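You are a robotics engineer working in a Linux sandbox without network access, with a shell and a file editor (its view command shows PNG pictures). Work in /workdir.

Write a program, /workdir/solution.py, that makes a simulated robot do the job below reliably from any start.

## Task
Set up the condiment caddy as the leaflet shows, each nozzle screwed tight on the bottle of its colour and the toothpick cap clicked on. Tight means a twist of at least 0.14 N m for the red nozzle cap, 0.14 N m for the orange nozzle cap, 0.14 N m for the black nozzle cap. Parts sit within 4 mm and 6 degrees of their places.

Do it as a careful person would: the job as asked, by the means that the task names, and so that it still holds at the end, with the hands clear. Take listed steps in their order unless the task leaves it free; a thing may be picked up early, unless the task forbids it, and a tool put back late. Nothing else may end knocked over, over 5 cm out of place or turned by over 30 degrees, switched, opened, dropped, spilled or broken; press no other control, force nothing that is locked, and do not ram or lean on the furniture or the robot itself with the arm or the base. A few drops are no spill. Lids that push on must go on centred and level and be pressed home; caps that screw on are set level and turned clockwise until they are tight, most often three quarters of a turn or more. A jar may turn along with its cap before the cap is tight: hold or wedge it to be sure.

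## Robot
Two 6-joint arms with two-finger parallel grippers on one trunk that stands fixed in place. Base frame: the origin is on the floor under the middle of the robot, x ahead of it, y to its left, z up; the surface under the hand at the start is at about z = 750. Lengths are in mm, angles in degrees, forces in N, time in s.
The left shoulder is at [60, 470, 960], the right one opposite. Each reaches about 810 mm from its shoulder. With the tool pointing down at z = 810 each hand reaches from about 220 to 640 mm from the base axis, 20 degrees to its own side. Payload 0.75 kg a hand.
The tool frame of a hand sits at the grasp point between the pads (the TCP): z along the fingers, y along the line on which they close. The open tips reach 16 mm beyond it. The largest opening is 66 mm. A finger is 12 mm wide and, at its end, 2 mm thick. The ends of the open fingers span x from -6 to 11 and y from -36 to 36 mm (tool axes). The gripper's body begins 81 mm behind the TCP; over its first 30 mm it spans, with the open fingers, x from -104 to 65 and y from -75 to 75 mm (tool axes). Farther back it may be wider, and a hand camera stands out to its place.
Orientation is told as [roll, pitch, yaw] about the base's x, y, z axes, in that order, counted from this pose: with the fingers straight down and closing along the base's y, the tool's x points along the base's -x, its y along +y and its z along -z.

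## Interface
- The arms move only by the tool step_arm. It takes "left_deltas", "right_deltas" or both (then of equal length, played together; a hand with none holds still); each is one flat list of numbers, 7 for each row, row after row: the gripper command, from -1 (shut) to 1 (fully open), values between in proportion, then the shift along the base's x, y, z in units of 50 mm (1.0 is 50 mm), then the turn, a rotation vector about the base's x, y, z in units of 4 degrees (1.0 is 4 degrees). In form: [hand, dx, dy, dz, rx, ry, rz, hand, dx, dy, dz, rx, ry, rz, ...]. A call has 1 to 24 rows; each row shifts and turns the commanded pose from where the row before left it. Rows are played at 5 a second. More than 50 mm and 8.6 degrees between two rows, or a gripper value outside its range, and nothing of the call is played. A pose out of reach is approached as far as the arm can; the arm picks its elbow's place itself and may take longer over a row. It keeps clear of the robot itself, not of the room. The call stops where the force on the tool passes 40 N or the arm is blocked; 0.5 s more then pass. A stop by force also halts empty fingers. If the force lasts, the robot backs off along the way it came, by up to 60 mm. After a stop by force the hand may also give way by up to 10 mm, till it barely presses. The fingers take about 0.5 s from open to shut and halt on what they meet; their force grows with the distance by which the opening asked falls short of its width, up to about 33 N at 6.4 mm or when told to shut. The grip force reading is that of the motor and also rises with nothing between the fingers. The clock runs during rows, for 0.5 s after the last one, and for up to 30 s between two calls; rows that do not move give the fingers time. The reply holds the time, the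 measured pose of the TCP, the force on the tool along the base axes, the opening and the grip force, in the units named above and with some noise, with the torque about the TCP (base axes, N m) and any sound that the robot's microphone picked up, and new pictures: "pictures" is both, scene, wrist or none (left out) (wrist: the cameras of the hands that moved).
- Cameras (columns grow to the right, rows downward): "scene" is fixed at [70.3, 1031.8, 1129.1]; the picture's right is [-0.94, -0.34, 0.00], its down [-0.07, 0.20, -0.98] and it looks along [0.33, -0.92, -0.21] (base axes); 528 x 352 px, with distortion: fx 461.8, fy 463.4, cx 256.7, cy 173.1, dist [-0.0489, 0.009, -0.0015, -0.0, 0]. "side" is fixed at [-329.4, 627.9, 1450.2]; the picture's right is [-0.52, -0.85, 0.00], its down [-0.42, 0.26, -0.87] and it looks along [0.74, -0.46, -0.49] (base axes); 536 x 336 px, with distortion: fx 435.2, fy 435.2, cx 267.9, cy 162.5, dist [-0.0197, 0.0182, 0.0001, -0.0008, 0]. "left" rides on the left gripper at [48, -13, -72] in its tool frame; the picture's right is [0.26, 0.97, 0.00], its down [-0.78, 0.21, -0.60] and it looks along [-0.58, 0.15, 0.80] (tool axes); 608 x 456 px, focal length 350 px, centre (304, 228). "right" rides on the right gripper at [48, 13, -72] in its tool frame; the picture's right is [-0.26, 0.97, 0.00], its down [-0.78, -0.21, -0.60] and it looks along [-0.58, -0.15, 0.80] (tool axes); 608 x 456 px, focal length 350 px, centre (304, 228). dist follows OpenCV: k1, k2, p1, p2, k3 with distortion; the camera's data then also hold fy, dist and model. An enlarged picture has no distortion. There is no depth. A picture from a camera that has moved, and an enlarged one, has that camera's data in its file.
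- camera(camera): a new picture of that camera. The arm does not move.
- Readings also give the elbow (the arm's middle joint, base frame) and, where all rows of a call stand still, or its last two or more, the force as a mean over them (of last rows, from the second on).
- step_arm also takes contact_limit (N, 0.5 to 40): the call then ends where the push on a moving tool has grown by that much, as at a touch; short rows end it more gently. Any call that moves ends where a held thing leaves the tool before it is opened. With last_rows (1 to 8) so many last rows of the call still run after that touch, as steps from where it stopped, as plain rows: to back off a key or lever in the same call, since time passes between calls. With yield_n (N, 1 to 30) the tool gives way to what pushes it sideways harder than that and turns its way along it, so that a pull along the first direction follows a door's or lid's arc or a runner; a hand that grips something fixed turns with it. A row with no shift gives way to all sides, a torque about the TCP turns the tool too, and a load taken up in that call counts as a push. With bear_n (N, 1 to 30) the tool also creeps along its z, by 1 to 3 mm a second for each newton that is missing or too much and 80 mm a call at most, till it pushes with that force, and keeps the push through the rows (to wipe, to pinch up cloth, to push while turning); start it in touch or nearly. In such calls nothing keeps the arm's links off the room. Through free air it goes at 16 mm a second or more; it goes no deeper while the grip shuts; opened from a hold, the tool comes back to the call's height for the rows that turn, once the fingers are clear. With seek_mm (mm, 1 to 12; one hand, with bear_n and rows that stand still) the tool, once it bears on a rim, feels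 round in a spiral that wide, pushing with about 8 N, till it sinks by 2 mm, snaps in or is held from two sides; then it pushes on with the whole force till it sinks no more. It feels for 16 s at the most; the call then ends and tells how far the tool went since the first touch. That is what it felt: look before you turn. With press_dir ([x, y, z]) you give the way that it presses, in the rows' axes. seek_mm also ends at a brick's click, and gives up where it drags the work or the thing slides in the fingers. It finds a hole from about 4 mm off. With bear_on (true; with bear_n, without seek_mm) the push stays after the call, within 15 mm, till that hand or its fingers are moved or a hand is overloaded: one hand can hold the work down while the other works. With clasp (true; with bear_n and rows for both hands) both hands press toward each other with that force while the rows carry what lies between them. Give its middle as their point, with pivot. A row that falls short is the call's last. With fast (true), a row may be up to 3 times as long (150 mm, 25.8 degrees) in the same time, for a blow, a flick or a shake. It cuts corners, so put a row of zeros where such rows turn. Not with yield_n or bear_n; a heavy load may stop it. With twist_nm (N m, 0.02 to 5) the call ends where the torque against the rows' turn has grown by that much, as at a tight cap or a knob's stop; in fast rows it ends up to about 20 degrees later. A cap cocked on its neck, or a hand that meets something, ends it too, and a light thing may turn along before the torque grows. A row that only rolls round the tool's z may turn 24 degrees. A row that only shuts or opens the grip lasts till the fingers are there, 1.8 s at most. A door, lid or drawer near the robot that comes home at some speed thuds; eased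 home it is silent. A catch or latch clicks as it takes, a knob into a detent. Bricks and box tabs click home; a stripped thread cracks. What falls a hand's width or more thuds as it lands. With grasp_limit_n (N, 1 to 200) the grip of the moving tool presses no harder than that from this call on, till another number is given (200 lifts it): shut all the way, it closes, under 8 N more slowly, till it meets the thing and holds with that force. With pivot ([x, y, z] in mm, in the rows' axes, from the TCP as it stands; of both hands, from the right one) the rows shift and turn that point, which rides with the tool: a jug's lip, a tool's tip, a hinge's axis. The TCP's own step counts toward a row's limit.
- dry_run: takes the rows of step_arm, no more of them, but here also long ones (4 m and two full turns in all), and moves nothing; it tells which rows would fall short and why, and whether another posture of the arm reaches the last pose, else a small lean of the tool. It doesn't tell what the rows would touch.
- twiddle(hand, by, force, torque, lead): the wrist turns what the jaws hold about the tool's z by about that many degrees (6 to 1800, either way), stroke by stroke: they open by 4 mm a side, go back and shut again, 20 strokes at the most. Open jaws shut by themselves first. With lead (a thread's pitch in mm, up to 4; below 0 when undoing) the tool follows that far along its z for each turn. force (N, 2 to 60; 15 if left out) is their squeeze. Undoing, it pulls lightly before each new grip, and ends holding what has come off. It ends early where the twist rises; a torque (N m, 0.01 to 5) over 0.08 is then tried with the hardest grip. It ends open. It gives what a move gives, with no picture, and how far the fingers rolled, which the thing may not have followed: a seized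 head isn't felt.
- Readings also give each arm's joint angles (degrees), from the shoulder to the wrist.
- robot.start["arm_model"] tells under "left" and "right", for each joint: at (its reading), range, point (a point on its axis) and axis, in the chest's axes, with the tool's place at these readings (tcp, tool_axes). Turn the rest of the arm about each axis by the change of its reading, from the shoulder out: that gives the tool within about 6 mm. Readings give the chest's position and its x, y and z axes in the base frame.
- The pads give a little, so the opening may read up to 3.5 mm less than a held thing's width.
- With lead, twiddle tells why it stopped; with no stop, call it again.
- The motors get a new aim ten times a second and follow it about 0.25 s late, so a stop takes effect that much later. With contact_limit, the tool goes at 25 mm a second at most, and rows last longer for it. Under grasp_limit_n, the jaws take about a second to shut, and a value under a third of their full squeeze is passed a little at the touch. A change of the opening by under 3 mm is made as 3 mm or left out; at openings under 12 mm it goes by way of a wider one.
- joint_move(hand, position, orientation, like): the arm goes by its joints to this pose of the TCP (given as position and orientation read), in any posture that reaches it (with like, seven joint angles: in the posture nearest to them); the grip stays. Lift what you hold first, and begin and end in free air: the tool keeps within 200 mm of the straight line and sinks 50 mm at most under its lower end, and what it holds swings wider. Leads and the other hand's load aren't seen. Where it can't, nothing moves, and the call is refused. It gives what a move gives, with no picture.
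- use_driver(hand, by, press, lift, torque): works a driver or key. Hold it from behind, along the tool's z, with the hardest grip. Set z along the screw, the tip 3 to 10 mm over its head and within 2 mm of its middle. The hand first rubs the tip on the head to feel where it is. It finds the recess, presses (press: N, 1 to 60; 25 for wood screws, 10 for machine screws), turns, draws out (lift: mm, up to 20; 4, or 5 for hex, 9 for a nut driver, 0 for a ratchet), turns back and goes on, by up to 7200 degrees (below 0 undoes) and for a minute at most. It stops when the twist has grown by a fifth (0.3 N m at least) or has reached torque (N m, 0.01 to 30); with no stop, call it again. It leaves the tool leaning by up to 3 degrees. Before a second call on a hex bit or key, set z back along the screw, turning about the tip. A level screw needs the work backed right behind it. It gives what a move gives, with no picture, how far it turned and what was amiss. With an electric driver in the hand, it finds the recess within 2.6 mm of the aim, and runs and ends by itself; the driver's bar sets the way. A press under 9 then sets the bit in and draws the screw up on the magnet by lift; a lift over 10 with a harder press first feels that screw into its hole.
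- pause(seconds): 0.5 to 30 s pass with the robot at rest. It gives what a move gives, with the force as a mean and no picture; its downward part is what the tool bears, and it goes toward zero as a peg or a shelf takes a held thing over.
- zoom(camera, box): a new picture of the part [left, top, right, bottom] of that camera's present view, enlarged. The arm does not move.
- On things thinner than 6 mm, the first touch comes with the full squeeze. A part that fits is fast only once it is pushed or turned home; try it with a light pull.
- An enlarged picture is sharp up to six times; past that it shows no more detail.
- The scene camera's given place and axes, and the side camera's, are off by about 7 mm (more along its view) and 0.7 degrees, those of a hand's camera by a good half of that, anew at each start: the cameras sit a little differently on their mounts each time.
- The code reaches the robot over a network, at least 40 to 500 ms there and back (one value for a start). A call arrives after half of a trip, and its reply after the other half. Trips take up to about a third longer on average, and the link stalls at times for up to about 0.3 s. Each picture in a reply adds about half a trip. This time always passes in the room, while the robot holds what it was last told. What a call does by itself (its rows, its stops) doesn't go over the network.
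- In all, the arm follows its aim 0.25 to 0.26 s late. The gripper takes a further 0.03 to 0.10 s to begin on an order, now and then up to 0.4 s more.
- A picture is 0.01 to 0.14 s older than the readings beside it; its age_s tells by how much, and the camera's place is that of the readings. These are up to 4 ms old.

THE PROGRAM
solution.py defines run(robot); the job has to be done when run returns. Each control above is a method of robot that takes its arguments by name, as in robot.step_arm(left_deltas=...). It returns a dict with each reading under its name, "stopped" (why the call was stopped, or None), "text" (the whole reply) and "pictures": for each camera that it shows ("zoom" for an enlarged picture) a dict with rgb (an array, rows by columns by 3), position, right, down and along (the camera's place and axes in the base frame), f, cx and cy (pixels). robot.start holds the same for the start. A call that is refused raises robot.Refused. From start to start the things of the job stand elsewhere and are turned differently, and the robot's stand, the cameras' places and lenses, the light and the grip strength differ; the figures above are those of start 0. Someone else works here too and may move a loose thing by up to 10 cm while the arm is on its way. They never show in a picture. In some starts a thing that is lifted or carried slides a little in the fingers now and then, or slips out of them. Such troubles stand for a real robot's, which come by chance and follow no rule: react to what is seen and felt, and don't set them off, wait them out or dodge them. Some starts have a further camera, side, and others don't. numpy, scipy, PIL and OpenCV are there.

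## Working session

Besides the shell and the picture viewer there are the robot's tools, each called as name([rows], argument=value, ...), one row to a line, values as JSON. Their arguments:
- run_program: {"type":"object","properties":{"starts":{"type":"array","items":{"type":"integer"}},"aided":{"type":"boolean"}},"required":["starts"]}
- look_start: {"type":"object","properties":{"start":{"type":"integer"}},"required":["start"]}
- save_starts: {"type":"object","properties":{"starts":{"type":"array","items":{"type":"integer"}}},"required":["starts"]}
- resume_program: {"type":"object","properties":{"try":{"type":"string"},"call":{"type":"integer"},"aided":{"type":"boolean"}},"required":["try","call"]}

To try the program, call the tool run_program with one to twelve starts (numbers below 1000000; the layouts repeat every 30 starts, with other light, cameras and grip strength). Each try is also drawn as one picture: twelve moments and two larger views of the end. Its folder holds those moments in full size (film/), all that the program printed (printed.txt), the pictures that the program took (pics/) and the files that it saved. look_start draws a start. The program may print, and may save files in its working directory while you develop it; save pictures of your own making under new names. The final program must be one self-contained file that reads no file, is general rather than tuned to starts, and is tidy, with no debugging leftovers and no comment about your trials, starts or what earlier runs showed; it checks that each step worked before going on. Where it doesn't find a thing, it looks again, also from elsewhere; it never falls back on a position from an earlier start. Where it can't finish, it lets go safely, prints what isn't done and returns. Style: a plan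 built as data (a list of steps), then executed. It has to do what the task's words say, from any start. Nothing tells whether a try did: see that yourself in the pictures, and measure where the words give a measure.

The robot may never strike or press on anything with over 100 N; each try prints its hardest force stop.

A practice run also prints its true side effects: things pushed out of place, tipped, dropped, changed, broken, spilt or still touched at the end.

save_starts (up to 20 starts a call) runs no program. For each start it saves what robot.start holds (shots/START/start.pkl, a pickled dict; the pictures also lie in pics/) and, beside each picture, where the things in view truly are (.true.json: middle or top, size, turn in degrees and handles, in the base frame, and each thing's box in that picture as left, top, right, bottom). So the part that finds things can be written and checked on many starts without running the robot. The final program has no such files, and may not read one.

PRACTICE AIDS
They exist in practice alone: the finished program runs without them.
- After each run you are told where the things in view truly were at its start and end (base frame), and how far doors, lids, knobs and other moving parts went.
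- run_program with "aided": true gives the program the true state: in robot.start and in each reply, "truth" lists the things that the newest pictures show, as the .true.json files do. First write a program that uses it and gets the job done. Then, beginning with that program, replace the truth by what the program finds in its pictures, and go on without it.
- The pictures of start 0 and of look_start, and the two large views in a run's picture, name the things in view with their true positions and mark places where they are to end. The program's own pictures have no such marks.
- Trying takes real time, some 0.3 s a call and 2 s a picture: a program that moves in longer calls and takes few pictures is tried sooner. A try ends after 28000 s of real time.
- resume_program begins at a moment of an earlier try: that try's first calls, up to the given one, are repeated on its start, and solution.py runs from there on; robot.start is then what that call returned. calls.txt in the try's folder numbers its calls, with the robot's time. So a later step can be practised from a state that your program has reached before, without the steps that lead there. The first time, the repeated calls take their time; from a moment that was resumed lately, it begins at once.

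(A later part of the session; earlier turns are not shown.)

run_program(starts=[60,61,62,63,64,65,67,70,74,79,81,82])

```text
start 60: the program ran to its end; ended at 1393 s after 583 calls; force stops 0; side effects: none; picture: runs/037_start60/film.png
truly, at the start (base frame, mm): condiment caddy middle [494.0, -158.0, 767.0], turned -91.0 degrees; handle board middle [678.0, 144.0, 813.0], turned -74.0 degrees; table number middle [629.0, 131.0, 793.0], turned -74.0 degrees; chilli sauce bottle middle [446.0, 116.0, 810.0], turned 122.0 degrees; tomato sauce bottle middle [521.0, 311.0, 810.0], turned 25.0 degrees; soy sauce bottle middle [368.0, 102.0, 810.0], turned -12.0 degrees; relish pot middle [287.0, -357.0, 776.0], turned -63.0 degrees; pot lid middle [327.0, -227.0, 763.0], turned 86.0 degrees; chopstick cup middle [507.0, -337.0, 795.0], turned 16.0 degrees; chopstick bundle middle [312.0, -74.0, 763.0], turned -173.0 degrees; toothpick jar middle [440.0, -491.0, 781.0], turned 49.0 degrees; tissue box middle [396.0, -423.0, 781.0], turned 19.0 degrees; red nozzle cap middle [346.0, 182.0, 762.0], turned 97.0 degrees; orange nozzle cap middle [369.0, 243.0, 762.0], turned 152.0 degrees; black nozzle cap middle [670.0, -49.0, 762.0], turned -26.0 degrees; toothpick jar cap middle [507.0, -522.0, 757.0], turned -179.0 degrees
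truly, at the end (base frame, mm): condiment caddy middle [494.0, -158.0, 767.0], turned -91.0 degrees; handle board middle [494.0, -157.0, 813.0], turned -91.0 degrees; table number middle [494.0, -156.0, 889.0], turned -91.0 degrees; chilli sauce bottle middle [451.0, -58.0, 818.0], turned 177.0 degrees; tomato sauce bottle middle [451.0, -124.0, 818.0], turned -2.0 degrees; soy sauce bottle middle [448.0, -190.0, 818.0], turned -91.0 degrees; relish pot middle [541.0, -66.0, 784.0], turned 29.0 degrees; pot lid middle [541.0, -65.0, 817.0], turned 145.0 degrees; chopstick cup middle [538.0, -143.0, 803.0], turned 25.0 degrees; chopstick bundle middle [538.0, -144.0, 862.0], turned -165.0 degrees; toothpick jar middle [447.0, -256.0, 789.0], turned 77.0 degrees; tissue box middle [537.0, -237.0, 789.0], turned 89.0 degrees; red nozzle cap middle [451.0, -58.0, 888.0], turned -122.0 degrees; orange nozzle cap middle [451.0, -124.0, 888.0], turned -5.0 degrees; black nozzle cap middle [670.0, -49.0, 762.0], turned -26.0 degrees; toothpick jar cap middle [447.0, -256.0, 819.0], turned -120.0 degrees
Trouble: no way is found to move the black nozzle.
Trouble: no way is found to move the black nozzle.
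Trouble: no way is found to move the black nozzle.
Trouble: no way is found to move the black nozzle.
Trouble: no way is found to move the black nozzle.
Trouble: no way is found to move the black nozzle.
Trouble: no way is found to move the black nozzle.
Trouble: no way is found to move the black nozzle.
Trouble: no way is found to move the black nozzle.
Trouble: no way is found to move the black nozzle.
Trouble: no way is found to move the black nozzle.
Trouble: no way is found to move the black nozzle.
Trouble: no way is found to move the black nozzle.
Trouble: no way is found to move the black nozzle.
Trouble: no way is found to move the black nozzle.
Trouble: no way is found to move the black nozzle.
Trouble: no way is found to move the black nozzle.
Trouble: no way is found to move the black nozzle.
Trouble: no way is found to move the black nozzle.
Trouble: no way is found to move the black nozzle.
Not done: nozzles screwed on (black nozzle).

start 61: the program ran to its end; ended at 1082 s after 580 calls; force stops 0; side effects: none; picture: runs/037_start61/film.png
truly, at the start (base frame, mm): condiment caddy middle [469.0, -65.0, 767.0], turned -86.0 degrees; handle board middle [473.0, 223.0, 813.0], turned -66.0 degrees; table number middle [428.0, 202.0, 793.0], turned -66.0 degrees; chilli sauce bottle middle [674.0, 263.0, 810.0], turned 64.0 degrees; tomato sauce bottle middle [270.0, 92.0, 810.0], turned -28.0 degrees; soy sauce bottle middle [607.0, -42.0, 810.0], turned 118.0 degrees; relish pot middle [317.0, -232.0, 776.0], turned 100.0 degrees; pot lid middle [396.0, -394.0, 763.0], turned -166.0 degrees; chopstick cup middle [653.0, -405.0, 795.0], turned 86.0 degrees; chopstick bundle middle [325.0, -58.0, 763.0], turned 178.0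 degrees; toothpick jar middle [572.0, -283.0, 781.0], turned 99.0 degrees; tissue box middle [440.0, -297.0, 781.0], turned -57.0 degrees; red nozzle cap middle [333.0, 353.0, 762.0], turned 166.0 degrees; orange nozzle cap middle [310.0, 185.0, 762.0], turned -90.0 degrees; black nozzle cap middle [597.0, 355.0, 762.0], turned 164.0 degrees; toothpick jar cap middle [315.0, -395.0, 757.0], turned -164.0 degrees
truly, at the end (base frame, mm): condiment caddy middle [469.0, -65.0, 767.0], turned -86.0 degrees; handle board middle [468.0, -66.0, 813.0], turned 94.0 degrees; table number middle [468.0, -65.0, 889.0], turned -86.0 degrees; chilli sauce bottle middle [417.0, 32.0, 818.0], turned 3.0 degrees; tomato sauce bottle middle [422.0, -35.0, 818.0], turned 3.0 degrees; soy sauce bottle middle [428.0, -102.0, 818.0], turned -176.0 degrees; relish pot middle [508.0, 31.0, 784.0], turned -165.0 degrees; pot lid middle [508.0, 32.0, 817.0], turned -41.0 degrees; chopstick cup middle [511.0, -45.0, 803.0], turned 129.0 degrees; chopstick bundle middle [513.0, -46.0, 862.0], turned -143.0 degrees; toothpick jar middle [433.0, -167.0, 789.0], turned 118.0 degrees; tissue box middle [517.0, -141.0, 789.0], turned 94.0 degrees; red nozzle cap middle [417.0, 32.0, 888.0], turned 4.0 degrees; orange nozzle cap middle [422.0, -35.0, 888.0], turned -6.0 degrees; black nozzle cap middle [428.0, -102.0, 888.0], turned -20.0 degrees; toothpick jar cap middle [433.0, -167.0, 819.0], turned -113.0 degrees
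The caddy is set up.

start 62: the program ran to its end; ended at 2762 s after 1110 calls; force stops 0; side effects: none; picture: runs/037_start62/film.png
truly, at the start (base frame, mm): condiment caddy middle [440.0, -143.0, 767.0], turned -90.0 degrees; handle board middle [589.0, 175.0, 813.0], turned -74.0 degrees; table number middle [541.0, 161.0, 793.0], turned -74.0 degrees; chilli sauce bottle middle [568.0, -3.0, 810.0], turned 42.0 degrees; tomato sauce bottle middle [439.0, 296.0, 810.0], turned -113.0 degrees; soy sauce bottle middle [412.0, 51.0, 810.0], turned 121.0 degrees; relish pot middle [537.0, -355.0, 776.0], turned -144.0 degrees; pot lid middle [436.0, -326.0, 763.0], turned -174.0 degrees; chopstick cup middle [618.0, -483.0, 795.0], turned 121.0 degrees; chopstick bundle middle [267.0, -81.0, 763.0], turned -168.0 degrees; toothpick jar middle [350.0, -383.0, 781.0], turned -177.0 degrees; tissue box middle [300.0, -456.0, 781.0], turned -49.0 degrees; red nozzle cap middle [215.0, 316.0, 762.0], turned 167.0 degrees; orange nozzle cap middle [341.0, 85.0, 762.0], turned 18.0 degrees; black nozzle cap middle [291.0, 222.0, 762.0], turned -113.0 degrees; toothpick jar cap middle [258.0, -239.0, 757.0], turned 27.0 degrees
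truly, at the end (base frame, mm): condiment caddy middle [440.0, -143.0, 767.0], turned -90.0 degrees; handle board middle [440.0, -143.0, 813.0], turned -90.0 degrees; table number middle [440.0, -144.0, 889.0], turned -91.0 degrees; chilli sauce bottle middle [395.0, -44.0, 818.0], turned -2.0 degrees; tomato sauce bottle middle [396.0, -111.0, 818.0], turned -90.0 degrees; soy sauce bottle middle [395.0, -175.0, 818.0], turned 88.0 degrees; relish pot middle [275.0, 41.0, 776.0], turned -101.0 degrees; pot lid middle [275.0, 41.0, 809.0], turned -124.0 degrees; chopstick cup middle [484.0, -128.0, 803.0], turned 150.0 degrees; chopstick bundle middle [485.0, -129.0, 862.0], turned -164.0 degrees; toothpick jar middle [395.0, -242.0, 789.0], turned -161.0 degrees; tissue box middle [484.0, -221.0, 789.0], turned 90.0 degrees; red nozzle cap middle [395.0, -44.0, 888.0], turned -154.0 degrees; orange nozzle cap middle [396.0, -111.0, 888.0], turned -104.0 degrees; black nozzle cap middle [395.0, -175.0, 888.0], turned 118.0 degrees; toothpick jar cap middle [395.0, -242.0, 819.0], turned 42.0 degrees
Not done: back row (pot).
Not done: lid on the pot (lid).

start 63: the program ran to its end; ended at 1302 s after 726 calls; force stops 0; side effects: none; picture: runs/037_start63/film.png
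truly, at the start (base frame, mm): condiment caddy middle [525.0, -104.0, 767.0], turned 98.0 degrees; handle board middle [677.0, 193.0, 813.0], turned -122.0 degrees; table number middle [635.0, 219.0, 793.0], turned -122.0 degrees; chilli sauce bottle middle [440.0, 143.0, 810.0], turned 65.0 degrees; tomato sauce bottle middle [321.0, 210.0, 810.0], turned -90.0 degrees; soy sauce bottle middle [509.0, 351.0, 810.0], turned 92.0 degrees; relish pot middle [588.0, -314.0, 776.0], turned 32.0 degrees; pot lid middle [364.0, -348.0, 763.0], turned -167.0 degrees; chopstick cup middle [463.0, -298.0, 795.0], turned 133.0 degrees; chopstick bundle middle [368.0, -153.0, 763.0], turned 178.0 degrees; toothpick jar middle [296.0, -231.0, 781.0], turned -31.0 degrees; tissue box middle [451.0, -456.0, 781.0], turned -150.0 degrees; red nozzle cap middle [396.0, 209.0, 762.0], turned -55.0 degrees; orange nozzle cap middle [387.0, -12.0, 762.0], turned 9.0 degrees; black nozzle cap middle [526.0, 140.0, 762.0], turned 139.0 degrees; toothpick jar cap middle [482.0, -372.0, 757.0], turned 152.0 degrees
truly, at the end (base frame, mm): condiment caddy middle [525.0, -104.0, 767.0], turned 98.0 degrees; handle board middle [525.0, -104.0, 813.0], turned 98.0 degrees; table number middle [525.0, -104.0, 889.0], turned 98.0 degrees; chilli sauce bottle middle [583.0, -197.0, 818.0], turned 97.0 degrees; tomato sauce bottle middle [573.0, -130.0, 818.0], turned -84.0 degrees; soy sauce bottle middle [563.0, -64.0, 818.0], turned 9.0 degrees; relish pot middle [495.0, -203.0, 784.0], turned 36.0 degrees; pot lid middle [495.0, -203.0, 817.0], turned -158.0 degrees; chopstick cup middle [485.0, -127.0, 803.0], turned 157.0 degrees; chopstick bundle middle [486.0, -128.0, 862.0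], turned 56.0 degrees; toothpick jar middle [555.0, 0.0, 789.0], turned 35.0 degrees; tissue box middle [472.0, -32.0, 789.0], turned 98.0 degrees; red nozzle cap middle [583.0, -197.0, 888.0], turned 163.0 degrees; orange nozzle cap middle [573.0, -130.0, 888.0], turned 177.0 degrees; black nozzle cap middle [563.0, -64.0, 888.0], turned -95.0 degrees; toothpick jar cap middle [555.0, 0.0, 819.0], turned -63.0 degrees
Trouble: the pot is not where it should be.
Trouble: the left arm cannot reach.
The caddy is set up.

start 64: the program ran to its end; ended at 1675 s after 771 calls; force stops 0; side effects: none; picture: runs/037_start64/film.png
truly, at the start (base frame, mm): condiment caddy middle [502.0, -30.0, 767.0], turned -116.0 degrees; handle board middle [601.0, 258.0, 813.0], turned -93.0 degrees; table number middle [551.0, 261.0, 793.0], turned -93.0 degrees; chilli sauce bottle middle [337.0, 218.0, 810.0], turned 170.0 degrees; tomato sauce bottle middle [457.0, 397.0, 810.0], turned -16.0 degrees; soy sauce bottle middle [696.0, 225.0, 810.0], turned -8.0 degrees; relish pot middle [605.0, -410.0, 776.0], turned 75.0 degrees; pot lid middle [402.0, -243.0, 763.0], turned -93.0 degrees; chopstick cup middle [530.0, -307.0, 795.0], turned -25.0 degrees; chopstick bundle middle [306.0, -82.0, 763.0], turned -176.0 degrees; toothpick jar middle [511.0, -371.0, 781.0], turned -88.0 degrees; tissue box middle [338.0, -385.0, 781.0], turned 109.0 degrees; red nozzle cap middle [468.0, 274.0, 762.0], turned 113.0 degrees; orange nozzle cap middle [370.0, 293.0, 762.0], turned 178.0 degrees; black nozzle cap middle [357.0, 374.0, 762.0], turned 134.0 degrees; toothpick jar cap middle [295.0, -293.0, 757.0], turned 35.0 degrees
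truly, at the end (base frame, mm): condiment caddy middle [502.0, -30.0, 767.0], turned -116.0 degrees; handle board middle [502.0, -30.0, 813.0], turned -116.0 degrees; table number middle [500.0, -29.0, 889.0], turned -116.0 degrees; chilli sauce bottle middle [505.0, 79.0, 818.0], turned -114.0 degrees; tomato sauce bottle middle [477.0, 19.0, 818.0], turned -23.0 degrees; soy sauce bottle middle [447.0, -41.0, 818.0], turned -25.0 degrees; relish pot middle [582.0, 34.0, 784.0], turned 66.0 degrees; pot lid middle [583.0, 33.0, 817.0], turned -27.0 degrees; chopstick cup middle [549.0, -36.0, 803.0], turned -95.0 degrees; chopstick bundle middle [548.0, -37.0, 862.0], turned 124.0 degrees; toothpick jar middle [420.0, -101.0, 789.0], turned -68.0 degrees; tissue box middle [507.0, -120.0, 789.0], turned -116.0 degrees; red nozzle cap middle [505.0, 79.0, 888.0], turned -100.0 degrees; orange nozzle cap middle [477.0, 19.0, 888.0], turned 21.0 degrees; black nozzle cap middle [447.0, -41.0, 888.0], turned -24.0 degrees; toothpick jar cap middle [420.0, -101.0, 819.0], turned 40.0 degrees
Trouble: the cup is not where it should be.
Trouble: the handle is not where it should be.
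Trouble: the chopstick bundle is not where it should be.
The caddy is set up.

start 65: the program ran to its end; ended at 1092 s after 578 calls; force stops 0; side effects: none; picture: runs/037_start65/film.png
truly, at the start (base frame, mm): condiment caddy middle [409.0, -42.0, 767.0], turned -90.0 degrees; handle board middle [606.0, 247.0, 813.0], turned -101.0 degrees; table number middle [557.0, 256.0, 793.0], turned -101.0 degrees; chilli sauce bottle middle [284.0, 409.0, 810.0], turned -161.0 degrees; tomato sauce bottle middle [282.0, 253.0, 810.0], turned -144.0 degrees; soy sauce bottle middle [414.0, 351.0, 810.0], turned -151.0 degrees; relish pot middle [326.0, -236.0, 776.0], turned -75.0 degrees; pot lid middle [461.0, -241.0, 763.0], turned 25.0 degrees; chopstick cup middle [566.0, -188.0, 795.0], turned -22.0 degrees; chopstick bundle middle [271.0, -16.0, 763.0], turned 172.0 degrees; toothpick jar middle [430.0, -370.0, 781.0], turned 12.0 degrees; tissue box middle [341.0, -383.0, 781.0], turned -40.0 degrees; red nozzle cap middle [367.0, 176.0, 762.0], turned -5.0 degrees; orange nozzle cap middle [244.0, 127.0, 762.0], turned -136.0 degrees; black nozzle cap middle [467.0, 162.0, 762.0], turned -167.0 degrees; toothpick jar cap middle [263.0, -336.0, 757.0], turned 98.0 degrees
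truly, at the end (base frame, mm): condiment caddy middle [408.0, -41.0, 767.0], turned -90.0 degrees; handle board middle [408.0, -40.0, 813.0], turned -90.0 degrees; table number middle [408.0, -41.0, 889.0], turned -90.0 degrees; chilli sauce bottle middle [364.0, 58.0, 818.0], turned 90.0 degrees; tomato sauce bottle middle [363.0, -8.0, 818.0], turned 179.0 degrees; soy sauce bottle middle [363.0, -73.0, 818.0], turned -179.0 degrees; relish pot middle [452.0, 51.0, 784.0], turned 89.0 degrees; pot lid middle [453.0, 51.0, 817.0], turned 10.0 degrees; chopstick cup middle [453.0, -25.0, 803.0], turned -7.0 degrees; chopstick bundle middle [451.0, -25.0, 862.0], turned 1.0 degrees; toothpick jar middle [363.0, -139.0, 789.0], turned 42.0 degrees; tissue box middle [452.0, -120.0, 789.0], turned 90.0 degrees; red nozzle cap middle [364.0, 58.0, 888.0], turned -134.0 degrees; orange nozzle cap middle [363.0, -8.0, 888.0], turned 2.0 degrees; black nozzle cap middle [363.0, -73.0, 888.0], turned -27.0 degrees; toothpick jar cap middle [363.0, -139.0, 819.0], turned 127.0 degrees
The caddy is set up.

start 67: the program ran to its end; ended at 1541 s after 760 calls; force stops 0; side effects: none; picture: runs/037_start67/film.png
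truly, at the start (base frame, mm): condiment caddy middle [586.0, -138.0, 767.0], turned -92.0 degrees; handle board middle [708.0, 163.0, 813.0], turned -112.0 degrees; table number middle [662.0, 182.0, 793.0], turned -112.0 degrees; chilli sauce bottle middle [408.0, 312.0, 810.0], turned -67.0 degrees; tomato sauce bottle middle [489.0, 244.0, 810.0], turned 178.0 degrees; soy sauce bottle middle [594.0, 48.0, 810.0], turned 35.0 degrees; relish pot middle [532.0, -335.0, 776.0], turned 99.0 degrees; pot lid middle [419.0, -372.0, 763.0], turned -24.0 degrees; chopstick cup middle [539.0, -473.0, 795.0], turned -122.0 degrees; chopstick bundle middle [433.0, -141.0, 763.0], turned 159.0 degrees; toothpick jar middle [742.0, -373.0, 781.0], turned -118.0 degrees; tissue box middle [400.0, -493.0, 781.0], turned -55.0 degrees; red nozzle cap middle [577.0, 285.0, 762.0], turned -1.0 degrees; orange nozzle cap middle [450.0, 93.0, 762.0], turned -12.0 degrees; black nozzle cap middle [473.0, 177.0, 762.0], turned 95.0 degrees; toothpick jar cap middle [756.0, -438.0, 757.0], turned -127.0 degrees
truly, at the end (base frame, mm): condiment caddy middle [586.0, -138.0, 767.0], turned -92.0 degrees; handle board middle [585.0, -138.0, 813.0], turned -92.0 degrees; table number middle [585.0, -137.0, 889.0], turned -91.0 degrees; chilli sauce bottle middle [544.0, -39.0, 818.0], turned 0.0 degrees; tomato sauce bottle middle [542.0, -104.0, 818.0], turned 86.0 degrees; soy sauce bottle middle [540.0, -169.0, 818.0], turned 87.0 degrees; relish pot middle [633.0, -48.0, 784.0], turned -135.0 degrees; pot lid middle [632.0, -48.0, 817.0], turned 79.0 degrees; chopstick cup middle [630.0, -125.0, 803.0], turned -47.0 degrees; chopstick bundle middle [629.0, -125.0, 862.0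], turned -168.0 degrees; toothpick jar middle [538.0, -236.0, 789.0], turned -133.0 degrees; tissue box middle [629.0, -217.0, 789.0], turned 88.0 degrees; red nozzle cap middle [544.0, -39.0, 888.0], turned -106.0 degrees; orange nozzle cap middle [542.0, -104.0, 888.0], turned -167.0 degrees; black nozzle cap middle [540.0, -169.0, 888.0], turned -168.0 degrees; toothpick jar cap middle [538.0, -236.0, 819.0], turned -52.0 degrees
Trouble: the pot is not where it should be.
The caddy is set up.

start 70: the program ran to its end; ended at 1326 s after 643 calls; force stops 0; side effects: none; picture: runs/037_start70/film.png
truly, at the start (base frame, mm): condiment caddy middle [545.0, -108.0, 767.0], turned -83.0 degrees; handle board middle [667.0, 143.0, 813.0], turned -90.0 degrees; table number middle [617.0, 144.0, 793.0], turned -90.0 degrees; chilli sauce bottle middle [549.0, 264.0, 810.0], turned -96.0 degrees; tomato sauce bottle middle [467.0, 202.0, 810.0], turned -50.0 degrees; soy sauce bottle middle [709.0, -84.0, 810.0], turned -31.0 degrees; relish pot middle [389.0, -319.0, 776.0], turned 159.0 degrees; pot lid middle [442.0, -438.0, 763.0], turned 114.0 degrees; chopstick cup middle [577.0, -389.0, 795.0], turned 50.0 degrees; chopstick bundle middle [396.0, -147.0, 763.0], turned 172.0 degrees; toothpick jar middle [644.0, -413.0, 781.0], turned -6.0 degrees; tissue box middle [345.0, -431.0, 781.0], turned -144.0 degrees; red nozzle cap middle [383.0, 218.0, 762.0], turned -104.0 degrees; orange nozzle cap middle [332.0, -135.0, 762.0], turned -24.0 degrees; black nozzle cap middle [438.0, 114.0, 762.0], turned -143.0 degrees; toothpick jar cap middle [575.0, -520.0, 757.0], turned 32.0 degrees
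truly, at the end (base frame, mm): condiment caddy middle [541.0, -110.0, 767.0], turned -82.0 degrees; handle board middle [542.0, -111.0, 813.0], turned -82.0 degrees; table number middle [541.0, -110.0, 889.0], turned -82.0 degrees; chilli sauce bottle middle [483.0, -18.0, 818.0], turned -82.0 degrees; tomato sauce bottle middle [494.0, -84.0, 818.0], turned -174.0 degrees; soy sauce bottle middle [504.0, -150.0, 818.0], turned 8.0 degrees; relish pot middle [572.0, -13.0, 784.0], turned 32.0 degrees; pot lid middle [571.0, -14.0, 817.0], turned 62.0 degrees; chopstick cup middle [584.0, -88.0, 803.0], turned 74.0 degrees; chopstick bundle middle [583.0, -90.0, 862.0], turned 113.0 degrees; toothpick jar middle [511.0, -216.0, 789.0], turned 17.0 degrees; tissue box middle [597.0, -180.0, 789.0], turned 98.0 degrees; red nozzle cap middle [483.0, -18.0, 888.0], turned -65.0 degrees; orange nozzle cap middle [494.0, -84.0, 888.0], turned -11.0 degrees; black nozzle cap middle [504.0, -150.0, 888.0], turned 126.0 degrees; toothpick jar cap middle [511.0, -216.0, 819.0], turned 100.0 degrees
The caddy is set up.

start 74: the program ran to its end; ended at 1375 s after 783 calls; force stops 0; side effects: none; picture: runs/037_start74/film.png
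truly, at the start (base frame, mm): condiment caddy middle [561.0, -50.0, 767.0], turned 90.0 degrees; handle board middle [684.0, 215.0, 813.0], turned -91.0 degrees; table number middle [634.0, 216.0, 793.0], turned -91.0 degrees; chilli sauce bottle middle [418.0, 100.0, 810.0], turned 88.0 degrees; tomato sauce bottle middle [379.0, 176.0, 810.0], turned 8.0 degrees; soy sauce bottle middle [443.0, 271.0, 810.0], turned 172.0 degrees; relish pot middle [423.0, -132.0, 776.0], turned -103.0 degrees; pot lid middle [379.0, -298.0, 763.0], turned -37.0 degrees; chopstick cup middle [376.0, -205.0, 795.0], turned -94.0 degrees; chopstick bundle middle [302.0, 19.0, 763.0], turned -172.0 degrees; toothpick jar middle [508.0, -268.0, 781.0], turned 97.0 degrees; tissue box middle [561.0, -412.0, 781.0], turned 79.0 degrees; red nozzle cap middle [498.0, 152.0, 762.0], turned 143.0 degrees; orange nozzle cap middle [290.0, 173.0, 762.0], turned -128.0 degrees; black nozzle cap middle [424.0, -60.0, 762.0], turned -141.0 degrees; toothpick jar cap middle [306.0, -155.0, 757.0], turned -60.0 degrees
truly, at the end (base frame, mm): condiment caddy middle [561.0, -50.0, 767.0], turned 90.0 degrees; handle board middle [561.0, -50.0, 813.0], turned -90.0 degrees; table number middle [562.0, -50.0, 889.0], turned -90.0 degrees; chilli sauce bottle middle [604.0, -150.0, 818.0], turned 91.0 degrees; tomato sauce bottle middle [604.0, -84.0, 818.0], turned -90.0 degrees; soy sauce bottle middle [605.0, -17.0, 818.0], turned 89.0 degrees; relish pot middle [517.0, -143.0, 784.0], turned -103.0 degrees; pot lid middle [517.0, -144.0, 817.0], turned -21.0 degrees; chopstick cup middle [518.0, -66.0, 803.0], turned -122.0 degrees; chopstick bundle middle [517.0, -65.0, 862.0], turned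 75.0 degrees; toothpick jar middle [606.0, 48.0, 789.0], turned 144.0 degrees; tissue box middle [518.0, 29.0, 789.0], turned -90.0 degrees; red nozzle cap middle [604.0, -150.0, 888.0], turned -11.0 degrees; orange nozzle cap middle [604.0, -84.0, 888.0], turned -123.0 degrees; black nozzle cap middle [605.0, -17.0, 888.0], turned -2.0 degrees; toothpick jar cap middle [606.0, 48.0, 819.0], turned -31.0 degrees
Trouble: the orange bottle is not where it should be.
Trouble: the jar is not where it should be.
The caddy is set up.

start 79: the program ran to its end; ended at 1091 s after 596 calls; force stops 0; side effects: none; picture: runs/037_start79/film.png
truly, at the start (base frame, mm): condiment caddy middle [431.0, -105.0, 767.0], turned -93.0 degrees; handle board middle [623.0, 149.0, 813.0], turned -56.0 degrees; table number middle [582.0, 121.0, 793.0], turned -56.0 degrees; chilli sauce bottle middle [302.0, 181.0, 810.0], turned 60.0 degrees; tomato sauce bottle middle [385.0, 259.0, 810.0], turned -132.0 degrees; soy sauce bottle middle [561.0, -115.0, 810.0], turned -100.0 degrees; relish pot middle [562.0, -317.0, 776.0], turned 120.0 degrees; pot lid middle [256.0, -286.0, 763.0], turned 130.0 degrees; chopstick cup middle [352.0, -311.0, 795.0], turned -59.0 degrees; chopstick bundle middle [304.0, -75.0, 763.0], turned -176.0 degrees; toothpick jar middle [576.0, -176.0, 781.0], turned 96.0 degrees; tissue box middle [335.0, -426.0, 781.0], turned -108.0 degrees; red nozzle cap middle [394.0, 116.0, 762.0], turned 110.0 degrees; orange nozzle cap middle [230.0, 63.0, 762.0], turned 179.0 degrees; black nozzle cap middle [489.0, 272.0, 762.0], turned -63.0 degrees; toothpick jar cap middle [225.0, -68.0, 757.0], turned 86.0 degrees
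truly, at the end (base frame, mm): condiment caddy middle [431.0, -105.0, 767.0], turned -93.0 degrees; handle board middle [432.0, -106.0, 813.0], turned -93.0 degrees; table number middle [432.0, -107.0, 889.0], turned -93.0 degrees; chilli sauce bottle middle [392.0, -5.0, 818.0], turned -3.0 degrees; tomato sauce bottle middle [389.0, -70.0, 818.0], turned -4.0 degrees; soy sauce bottle middle [385.0, -136.0, 818.0], turned -93.0 degrees; relish pot middle [479.0, -15.0, 784.0], turned 148.0 degrees; pot lid middle [480.0, -15.0, 817.0], turned 7.0 degrees; chopstick cup middle [477.0, -92.0, 803.0], turned -46.0 degrees; chopstick bundle middle [478.0, -91.0, 862.0], turned 25.0 degrees; toothpick jar middle [383.0, -201.0, 789.0], turned 64.0 degrees; tissue box middle [470.0, -187.0, 789.0], turned -93.0 degrees; red nozzle cap middle [392.0, -5.0, 888.0], turned -133.0 degrees; orange nozzle cap middle [389.0, -70.0, 888.0], turned -6.0 degrees; black nozzle cap middle [385.0, -136.0, 888.0], turned -29.0 degrees; toothpick jar cap middle [383.0, -201.0, 819.0], turned -37.0 degrees
The caddy is set up.

start 81: the program ran to its end; ended at 1225 s after 672 calls; force stops 0; side effects: none; picture: runs/037_start81/film.png
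truly, at the start (base frame, mm): condiment caddy middle [542.0, -5.0, 767.0], turned -99.0 degrees; handle board middle [622.0, 289.0, 813.0], turned -89.0 degrees; table number middle [572.0, 288.0, 793.0], turned -89.0 degrees; chilli sauce bottle middle [521.0, 425.0, 810.0], turned -14.0 degrees; tomato sauce bottle middle [451.0, 200.0, 810.0], turned 83.0 degrees; soy sauce bottle middle [731.0, 320.0, 810.0], turned -83.0 degrees; relish pot middle [576.0, -202.0, 776.0], turned -178.0 degrees; pot lid middle [581.0, -342.0, 763.0], turned 42.0 degrees; chopstick cup middle [429.0, -269.0, 795.0], turned 11.0 degrees; chopstick bundle middle [309.0, -51.0, 763.0], turned 168.0 degrees; toothpick jar middle [384.0, -61.0, 781.0], turned -30.0 degrees; tissue box middle [410.0, -330.0, 781.0], turned -3.0 degrees; red nozzle cap middle [303.0, 401.0, 762.0], turned 83.0 degrees; orange nozzle cap middle [307.0, 153.0, 762.0], turned -105.0 degrees; black nozzle cap middle [418.0, 344.0, 762.0], turned -65.0 degrees; toothpick jar cap middle [389.0, 87.0, 757.0], turned -130.0 degrees
truly, at the end (base frame, mm): condiment caddy middle [541.0, -4.0, 767.0], turned -100.0 degrees; handle board middle [541.0, -4.0, 813.0], turned -100.0 degrees; table number middle [541.0, -3.0, 889.0], turned -100.0 degrees; chilli sauce bottle middle [515.0, 101.0, 818.0], turned -102.0 degrees; tomato sauce bottle middle [504.0, 36.0, 818.0], turned -100.0 degrees; soy sauce bottle middle [491.0, -30.0, 818.0], turned -100.0 degrees; relish pot middle [601.0, 79.0, 784.0], turned -125.0 degrees; pot lid middle [600.0, 79.0, 817.0], turned 122.0 degrees; chopstick cup middle [587.0, 4.0, 803.0], turned 106.0 degrees; chopstick bundle middle [586.0, 4.0, 862.0], turned 35.0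 degrees; toothpick jar middle [480.0, -94.0, 789.0], turned -40.0 degrees; tissue box middle [572.0, -89.0, 789.0], turned -100.0 degrees; red nozzle cap middle [515.0, 101.0, 888.0], turned -106.0 degrees; orange nozzle cap middle [504.0, 36.0, 888.0], turned 8.0 degrees; black nozzle cap middle [491.0, -30.0, 888.0], turned 1.0 degrees; toothpick jar cap middle [480.0, -94.0, 819.0], turned -154.0 degrees
Trouble: the pot is not where it should be.
The caddy is set up.

start 82: the program ran to its end; ended at 1221 s after 613 calls; force stops 0; side effects: none; picture: runs/037_start82/film.png
truly, at the start (base frame, mm): condiment caddy middle [490.0, -93.0, 767.0], turned -90.0 degrees; handle board middle [599.0, 218.0, 813.0], turned -122.0 degrees; table number middle [557.0, 244.0, 793.0], turned -122.0 degrees; chilli sauce bottle middle [300.0, 286.0, 810.0], turned -4.0 degrees; tomato sauce bottle middle [474.0, 92.0, 810.0], turned -111.0 degrees; soy sauce bottle middle [622.0, -9.0, 810.0], turned -58.0 degrees; relish pot middle [538.0, -433.0, 776.0], turned -154.0 degrees; pot lid middle [306.0, -438.0, 763.0], turned 171.0 degrees; chopstick cup middle [439.0, -334.0, 795.0], turned -107.0 degrees; chopstick bundle middle [352.0, 41.0, 763.0], turned 168.0 degrees; toothpick jar middle [555.0, -276.0, 781.0], turned 28.0 degrees; tissue box middle [527.0, -343.0, 781.0], turned -17.0 degrees; red nozzle cap middle [577.0, 362.0, 762.0], turned -151.0 degrees; orange nozzle cap middle [366.0, 385.0, 762.0], turned 31.0 degrees; black nozzle cap middle [463.0, 212.0, 762.0], turned -96.0 degrees; toothpick jar cap middle [300.0, -180.0, 757.0], turned -141.0 degrees
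truly, at the end (base frame, mm): condiment caddy middle [490.0, -93.0, 767.0], turned -90.0 degrees; handle board middle [490.0, -93.0, 813.0], turned 90.0 degrees; table number middle [490.0, -93.0, 889.0], turned 90.0 degrees; chilli sauce bottle middle [445.0, 7.0, 818.0], turned 89.0 degrees; tomato sauce bottle middle [445.0, -61.0, 818.0], turned 179.0 degrees; soy sauce bottle middle [446.0, -126.0, 818.0], turned -89.0 degrees; relish pot middle [535.0, -1.0, 784.0], turned -154.0 degrees; pot lid middle [535.0, -1.0, 817.0], turned -70.0 degrees; chopstick cup middle [533.0, -76.0, 803.0], turned -92.0 degrees; chopstick bundle middle [531.0, -76.0, 862.0], turned 15.0 degrees; toothpick jar middle [445.0, -193.0, 789.0], turned 28.0 degrees; tissue box middle [535.0, -170.0, 789.0], turned 90.0 degrees; red nozzle cap middle [445.0, 7.0, 888.0], turned -118.0 degrees; orange nozzle cap middle [445.0, -61.0, 888.0], turned -1.0 degrees; black nozzle cap middle [446.0, -126.0, 888.0], turned -28.0 degrees; toothpick jar cap middle [445.0, -193.0, 819.0], turned -127.0 degrees
The caddy is set up.
```

```bash
cd /workdir && cp solution.py dev/solution_037.py && head -5 runs/037_start62/calls.txt | cut -c1-250; ls runs/037_start62/ runs/037_start62/film; ls runs/037_start62/pics | wc -l; cat runs/037_start62/pics/$(ls runs/037_start62/pics | grep json | sed -n 20p)
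```

```text
1 2.6 s step_arm
2 5.7 s step_arm
3 5.8 s camera
4 9.9 s step_arm
5 10.1 s camera
runs/037_start62/:
calls.txt
film
film.png
pics
printed.txt
solution.py

runs/037_start62/film:
00_0s.png
01_57s.png
02_117s.png
03_232s.png
04_362s.png
05_583s.png
06_894s.png
07_1109s.png
08_1437s.png
09_1882s.png
10_2318s.png
11_2762s.png
690
{"position": [272.3, 143.5, 968.7], "right": [0.8809, 0.4659, 0.0828], "down": [0.1119, -0.3751, 0.9202], "along": [0.4598, -0.8014, -0.3825], "f": 350.2, "cx": 304.0, "cy": 228.0, "age_s": 0.034}
```

View /workdir/runs/037_start62/film.png

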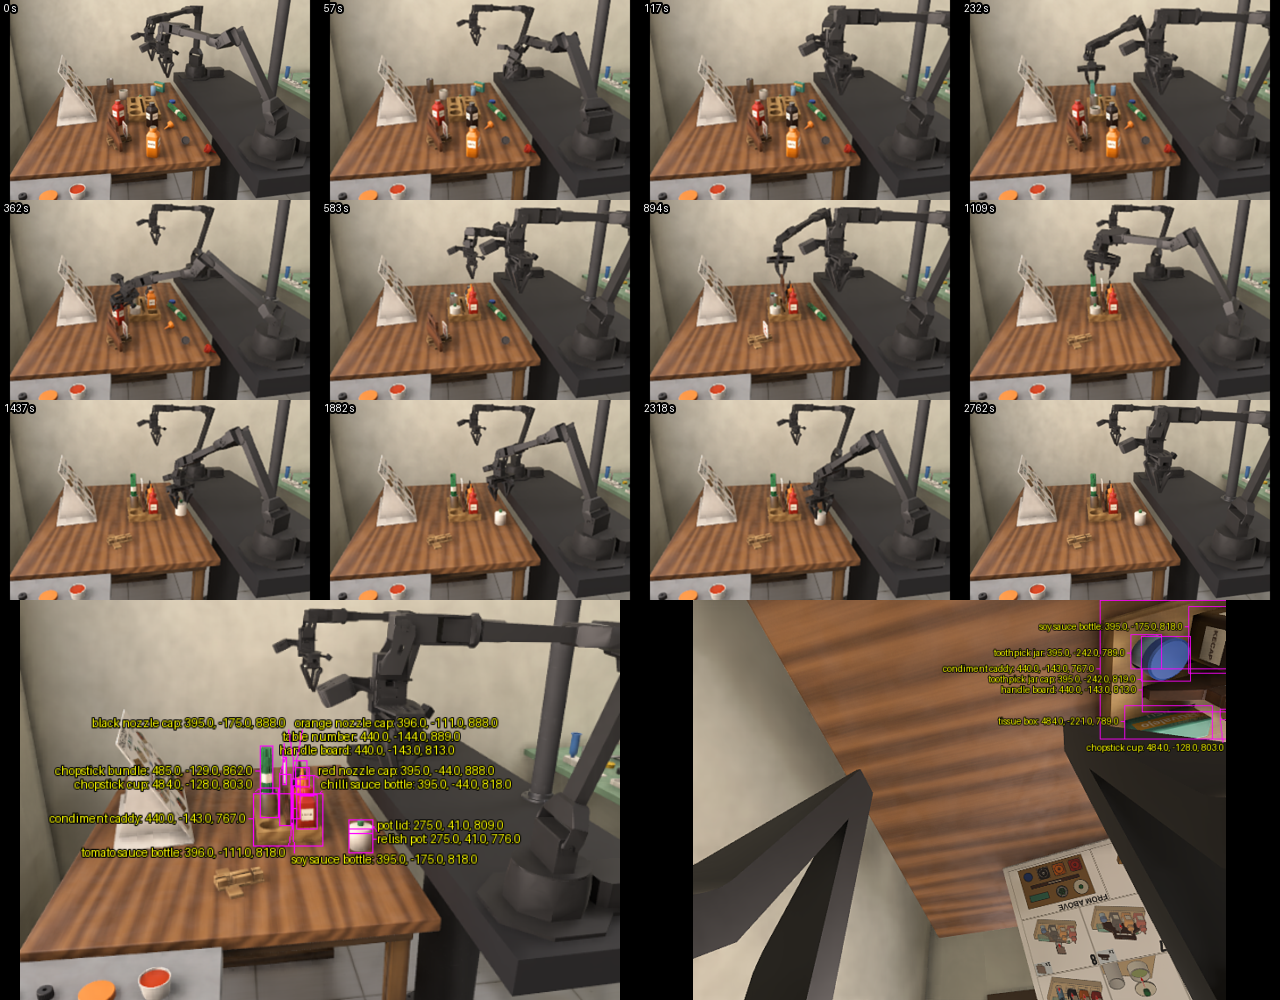

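save_starts(starts=[60,62])

```text
shots/60: start.pkl, pics/000_scene.true.json, pics/000_right.true.json, pics/000_left.true.json, pics/000_side.true.json
shots/62: start.pkl, pics/000_scene.true.json, pics/000_right.true.json, pics/000_left.true.json, pics/000_side.true.json
```

```bash
cd /workdir && awk '$2>1090 && $2<1260' runs/037_start62/calls.txt | tr '\n' ';' ; echo; ls runs/037_start62/pics | grep png | tr '\n' ' ' | cut -c1-3000 | tail -c 900; cat dev/exp.py | head -40
```

```text
601 1091.8 s step_arm;602 1092.8 s step_arm;603 1093.0 s camera;604 1096.1 s step_arm;605 1096.3 s camera;606 1099.6 s step_arm;607 1104.4 s step_arm;608 1104.5 s camera;609 1108.7 s step_arm;610 1108.8 s camera;611 1111.6 s step_arm;612 1111.7 s camera;613 1114.9 s step_arm;614 1119.5 s step_arm;615 1119.6 s camera;616 1123.2 s step_arm;617 1123.3 s camera;618 1127.0 s step_arm;619 1127.2 s camera;620 1130.5 s step_arm;621 1134.4 s step_arm;622 1134.6 s camera;623 1137.7 s step_arm;624 1137.8 s camera;625 1140.9 s step_arm;626 1146.1 s step_arm;627 1146.2 s camera;628 1150.0 s step_arm;629 1150.1 s camera;630 1184.0 s step_arm;631 1184.2 s camera;632 1186.1 s step_arm;633 1186.3 s camera;634 1187.8 s step_arm;635 1190.5 s step_arm;636 1192.0 s step_arm;637 1194.1 s step_arm;638 1194.2 s camera;639 1199.2 s step_arm;640 1201.0 s step_arm;641 1201.2 s camera;642 1202.4 s step_arm;643 1203.6 s step_arm;644 1207.5 s step_arm;645 1209.1 s step_arm;646 1213.0 s step_arm;647 1213.1 s camera;648 1214.3 s step_arm;649 1215.3 s step_arm;650 1217.4 s step_arm;651 1217.5 s camera;652 1223.4 s step_arm;653 1227.9 s step_arm;654 1228.0 s camera;655 1232.8 s step_arm;656 1233.0 s camera;657 1236.1 s step_arm;658 1240.5 s step_arm;659 1240.6 s camera;660 1245.7 s step_arm;661 1245.8 s camera;
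ft.png 327_left.png 331_left.png 334_left.png 339_left.png 342_left.png 344_left.png 348_left.png 352_left.png 358_left.png 362_right.png 364_right.png 367_right.png 373_right.png 380_right.png 386_right.png 392_right.png 399_right.png 403_right.png 405_right.png 409_right.png 412_left.png 414_left.png 418_left.png 422_left.png 427_left.png 430_right.png 432_right.png 436_right.png 439_right.png 446_right.png 448_right.png 450_right.png 453_right.png 461_right.png 468_right.png 474_right.png 480_right.png 486_right.png 491_right.png 493_right.png 497_right.png 499_right.png 501_right.png 505_right.png 508_right.png 511_right.png 517_right.png 521_left.png 523_left.png 527_left.png 530_left.png 531_zoom.png 534_right.png 536_right.png 544_right.png 549_right.png 550_zoom.png 558_right.png 559_zoom.png 561_right.png 562_zoom.png 571_right.png 572_zoom.png 574_right.png 575_zoom.png 583_ri
import sys,pickle,time
from sol import *
np.set_printoptions(suppress=True,linewidth=200,precision=2)
NAMES={'condiment caddy':'caddy','handle board':'handle','table number':'card','chilli sauce bottle':'red bottle','tomato sauce bottle':'orange bottle','soy sauce bottle':'black bottle','relish pot':'pot','pot lid':'lid','chopstick cup':'cup','chopstick bundle':'chopstick bundle','toothpick jar':'jar','tissue box':'tissue box','red nozzle cap':'red nozzle','orange nozzle cap':'orange nozzle','black nozzle cap':'black nozzle','toothpick jar cap':'jar cap'}
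CAT=catalogue()
def tpose(o):
    n=NAMES[o['name']];S=CAT[n].shape
    R=rz(o['yaw']*DEG)@(rx(o['tilt']*DEG)@rz(90*DEG) if n=='chopstick bundle' else ry(o['tilt']*DEG))
    return pose(R,o['centre'])@pose(p=-S.middle*UP)
def truth(r): return {NAMES[o['name']]:tpose(o) for o in r['truth'] if o['name'] in NAMES}
def light(v): return dict(rgb=v.rgb,f=v.focal,cx=v.centre[0]+.5,cy=v.centre[1]+.5,camera=v.camera,screens=[T for _,T in v.screens])
def heavy(d): return View(d,d['camera'],list(zip(FINGERS,d['screens'])))
def overlay(v,placed,others=(),col=(0,255,0),im=None):
    if im is None: im=(255*(v.rgb/255)**.75).astype('u1').copy()
    for shape,T in placed:
        c=contour(v,shape,T,[p for p in others if p[1] is not T],most=400)
        for (x,y),o in zip(c.pixels,c.outer): cv2.circle(im,(int(x*16),int(y*16)),9,col if o else (255,0,255),-1,cv2.LINE_AA,4)
    return im
import glob
def setup(robot,run):
    d=pickle.load(open(f'/workdir/runs/{run}/survey.pkl','rb'));tr=truth(robot.start)
    if 'arm_model' not in robot.start or len(robot.start['pictures'])<3:
        s=pickle.load(open(f'/workdir/shots/{run.split("start")[1]}/start.pkl','rb'));keep=robot.start;robot.start=s;rig=Rig(robot);robot.start=keep
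        for a in rig.arms:a.read(keep);a.restart()
    else: rig=Rig(robot)
    for a,e in zip(rig.arms,d['errors']):a.set_errors(e)
    rig.fix=d['caddy']@inverse(d['truth']['caddy'])
    for n,T in tr.items(): rig.things[n].pose=rig.fix@T
    rig.things['rack'].pose=rig.fix@d['truth']['handle']@pose(p=(0,0,-8));rig.shots=[]
    return rig
def say(rig,arm,tag,*names):
    r=rig.reply;tr={NAMES[o['name']]:o for o in r.get('truth',[])}
    print('%5.1f'%r['time'],tag,'miss',arm.tool()[:3,3]-arm.tool(arm.aim)[:3,3],'F',r[arm.name+'_wrist_force'],'M',r[arm.name+'_wrist_torque'],'op',arm.opening,*[(tr[n]['centre'],tr[n]['yaw'],tr[n]['tilt']) for n in names if n in tr],*[l for l in r['text'].split('\n') if not l.startswith(('left','right','time','chest','truth'))])
def peek(rig,arm,*things):
    r=rig.robot.camera(camera=arm.name);p=r['pictures'][arm.name];tool=arm.tool(arm.joints_at(p));v=View(p,tool@arm.mount,arm.fingers(tool,arm.opening))
    rig.reply={**rig.reply,'truth':r.get('truth',[])}
    out=[]
    for t,sp in things:
        f=fit([v],t.shape,t.pose,sp,rig.placed([t]));d=apply(f.pose,t.shape.middle)-t.middle
        print('   fit',t.name,'%.2f/%d'%(f.support,f.amount),d,rotvec(f.pose[:3,:3]@t.pose[:3,:3].T)/DEG)
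```

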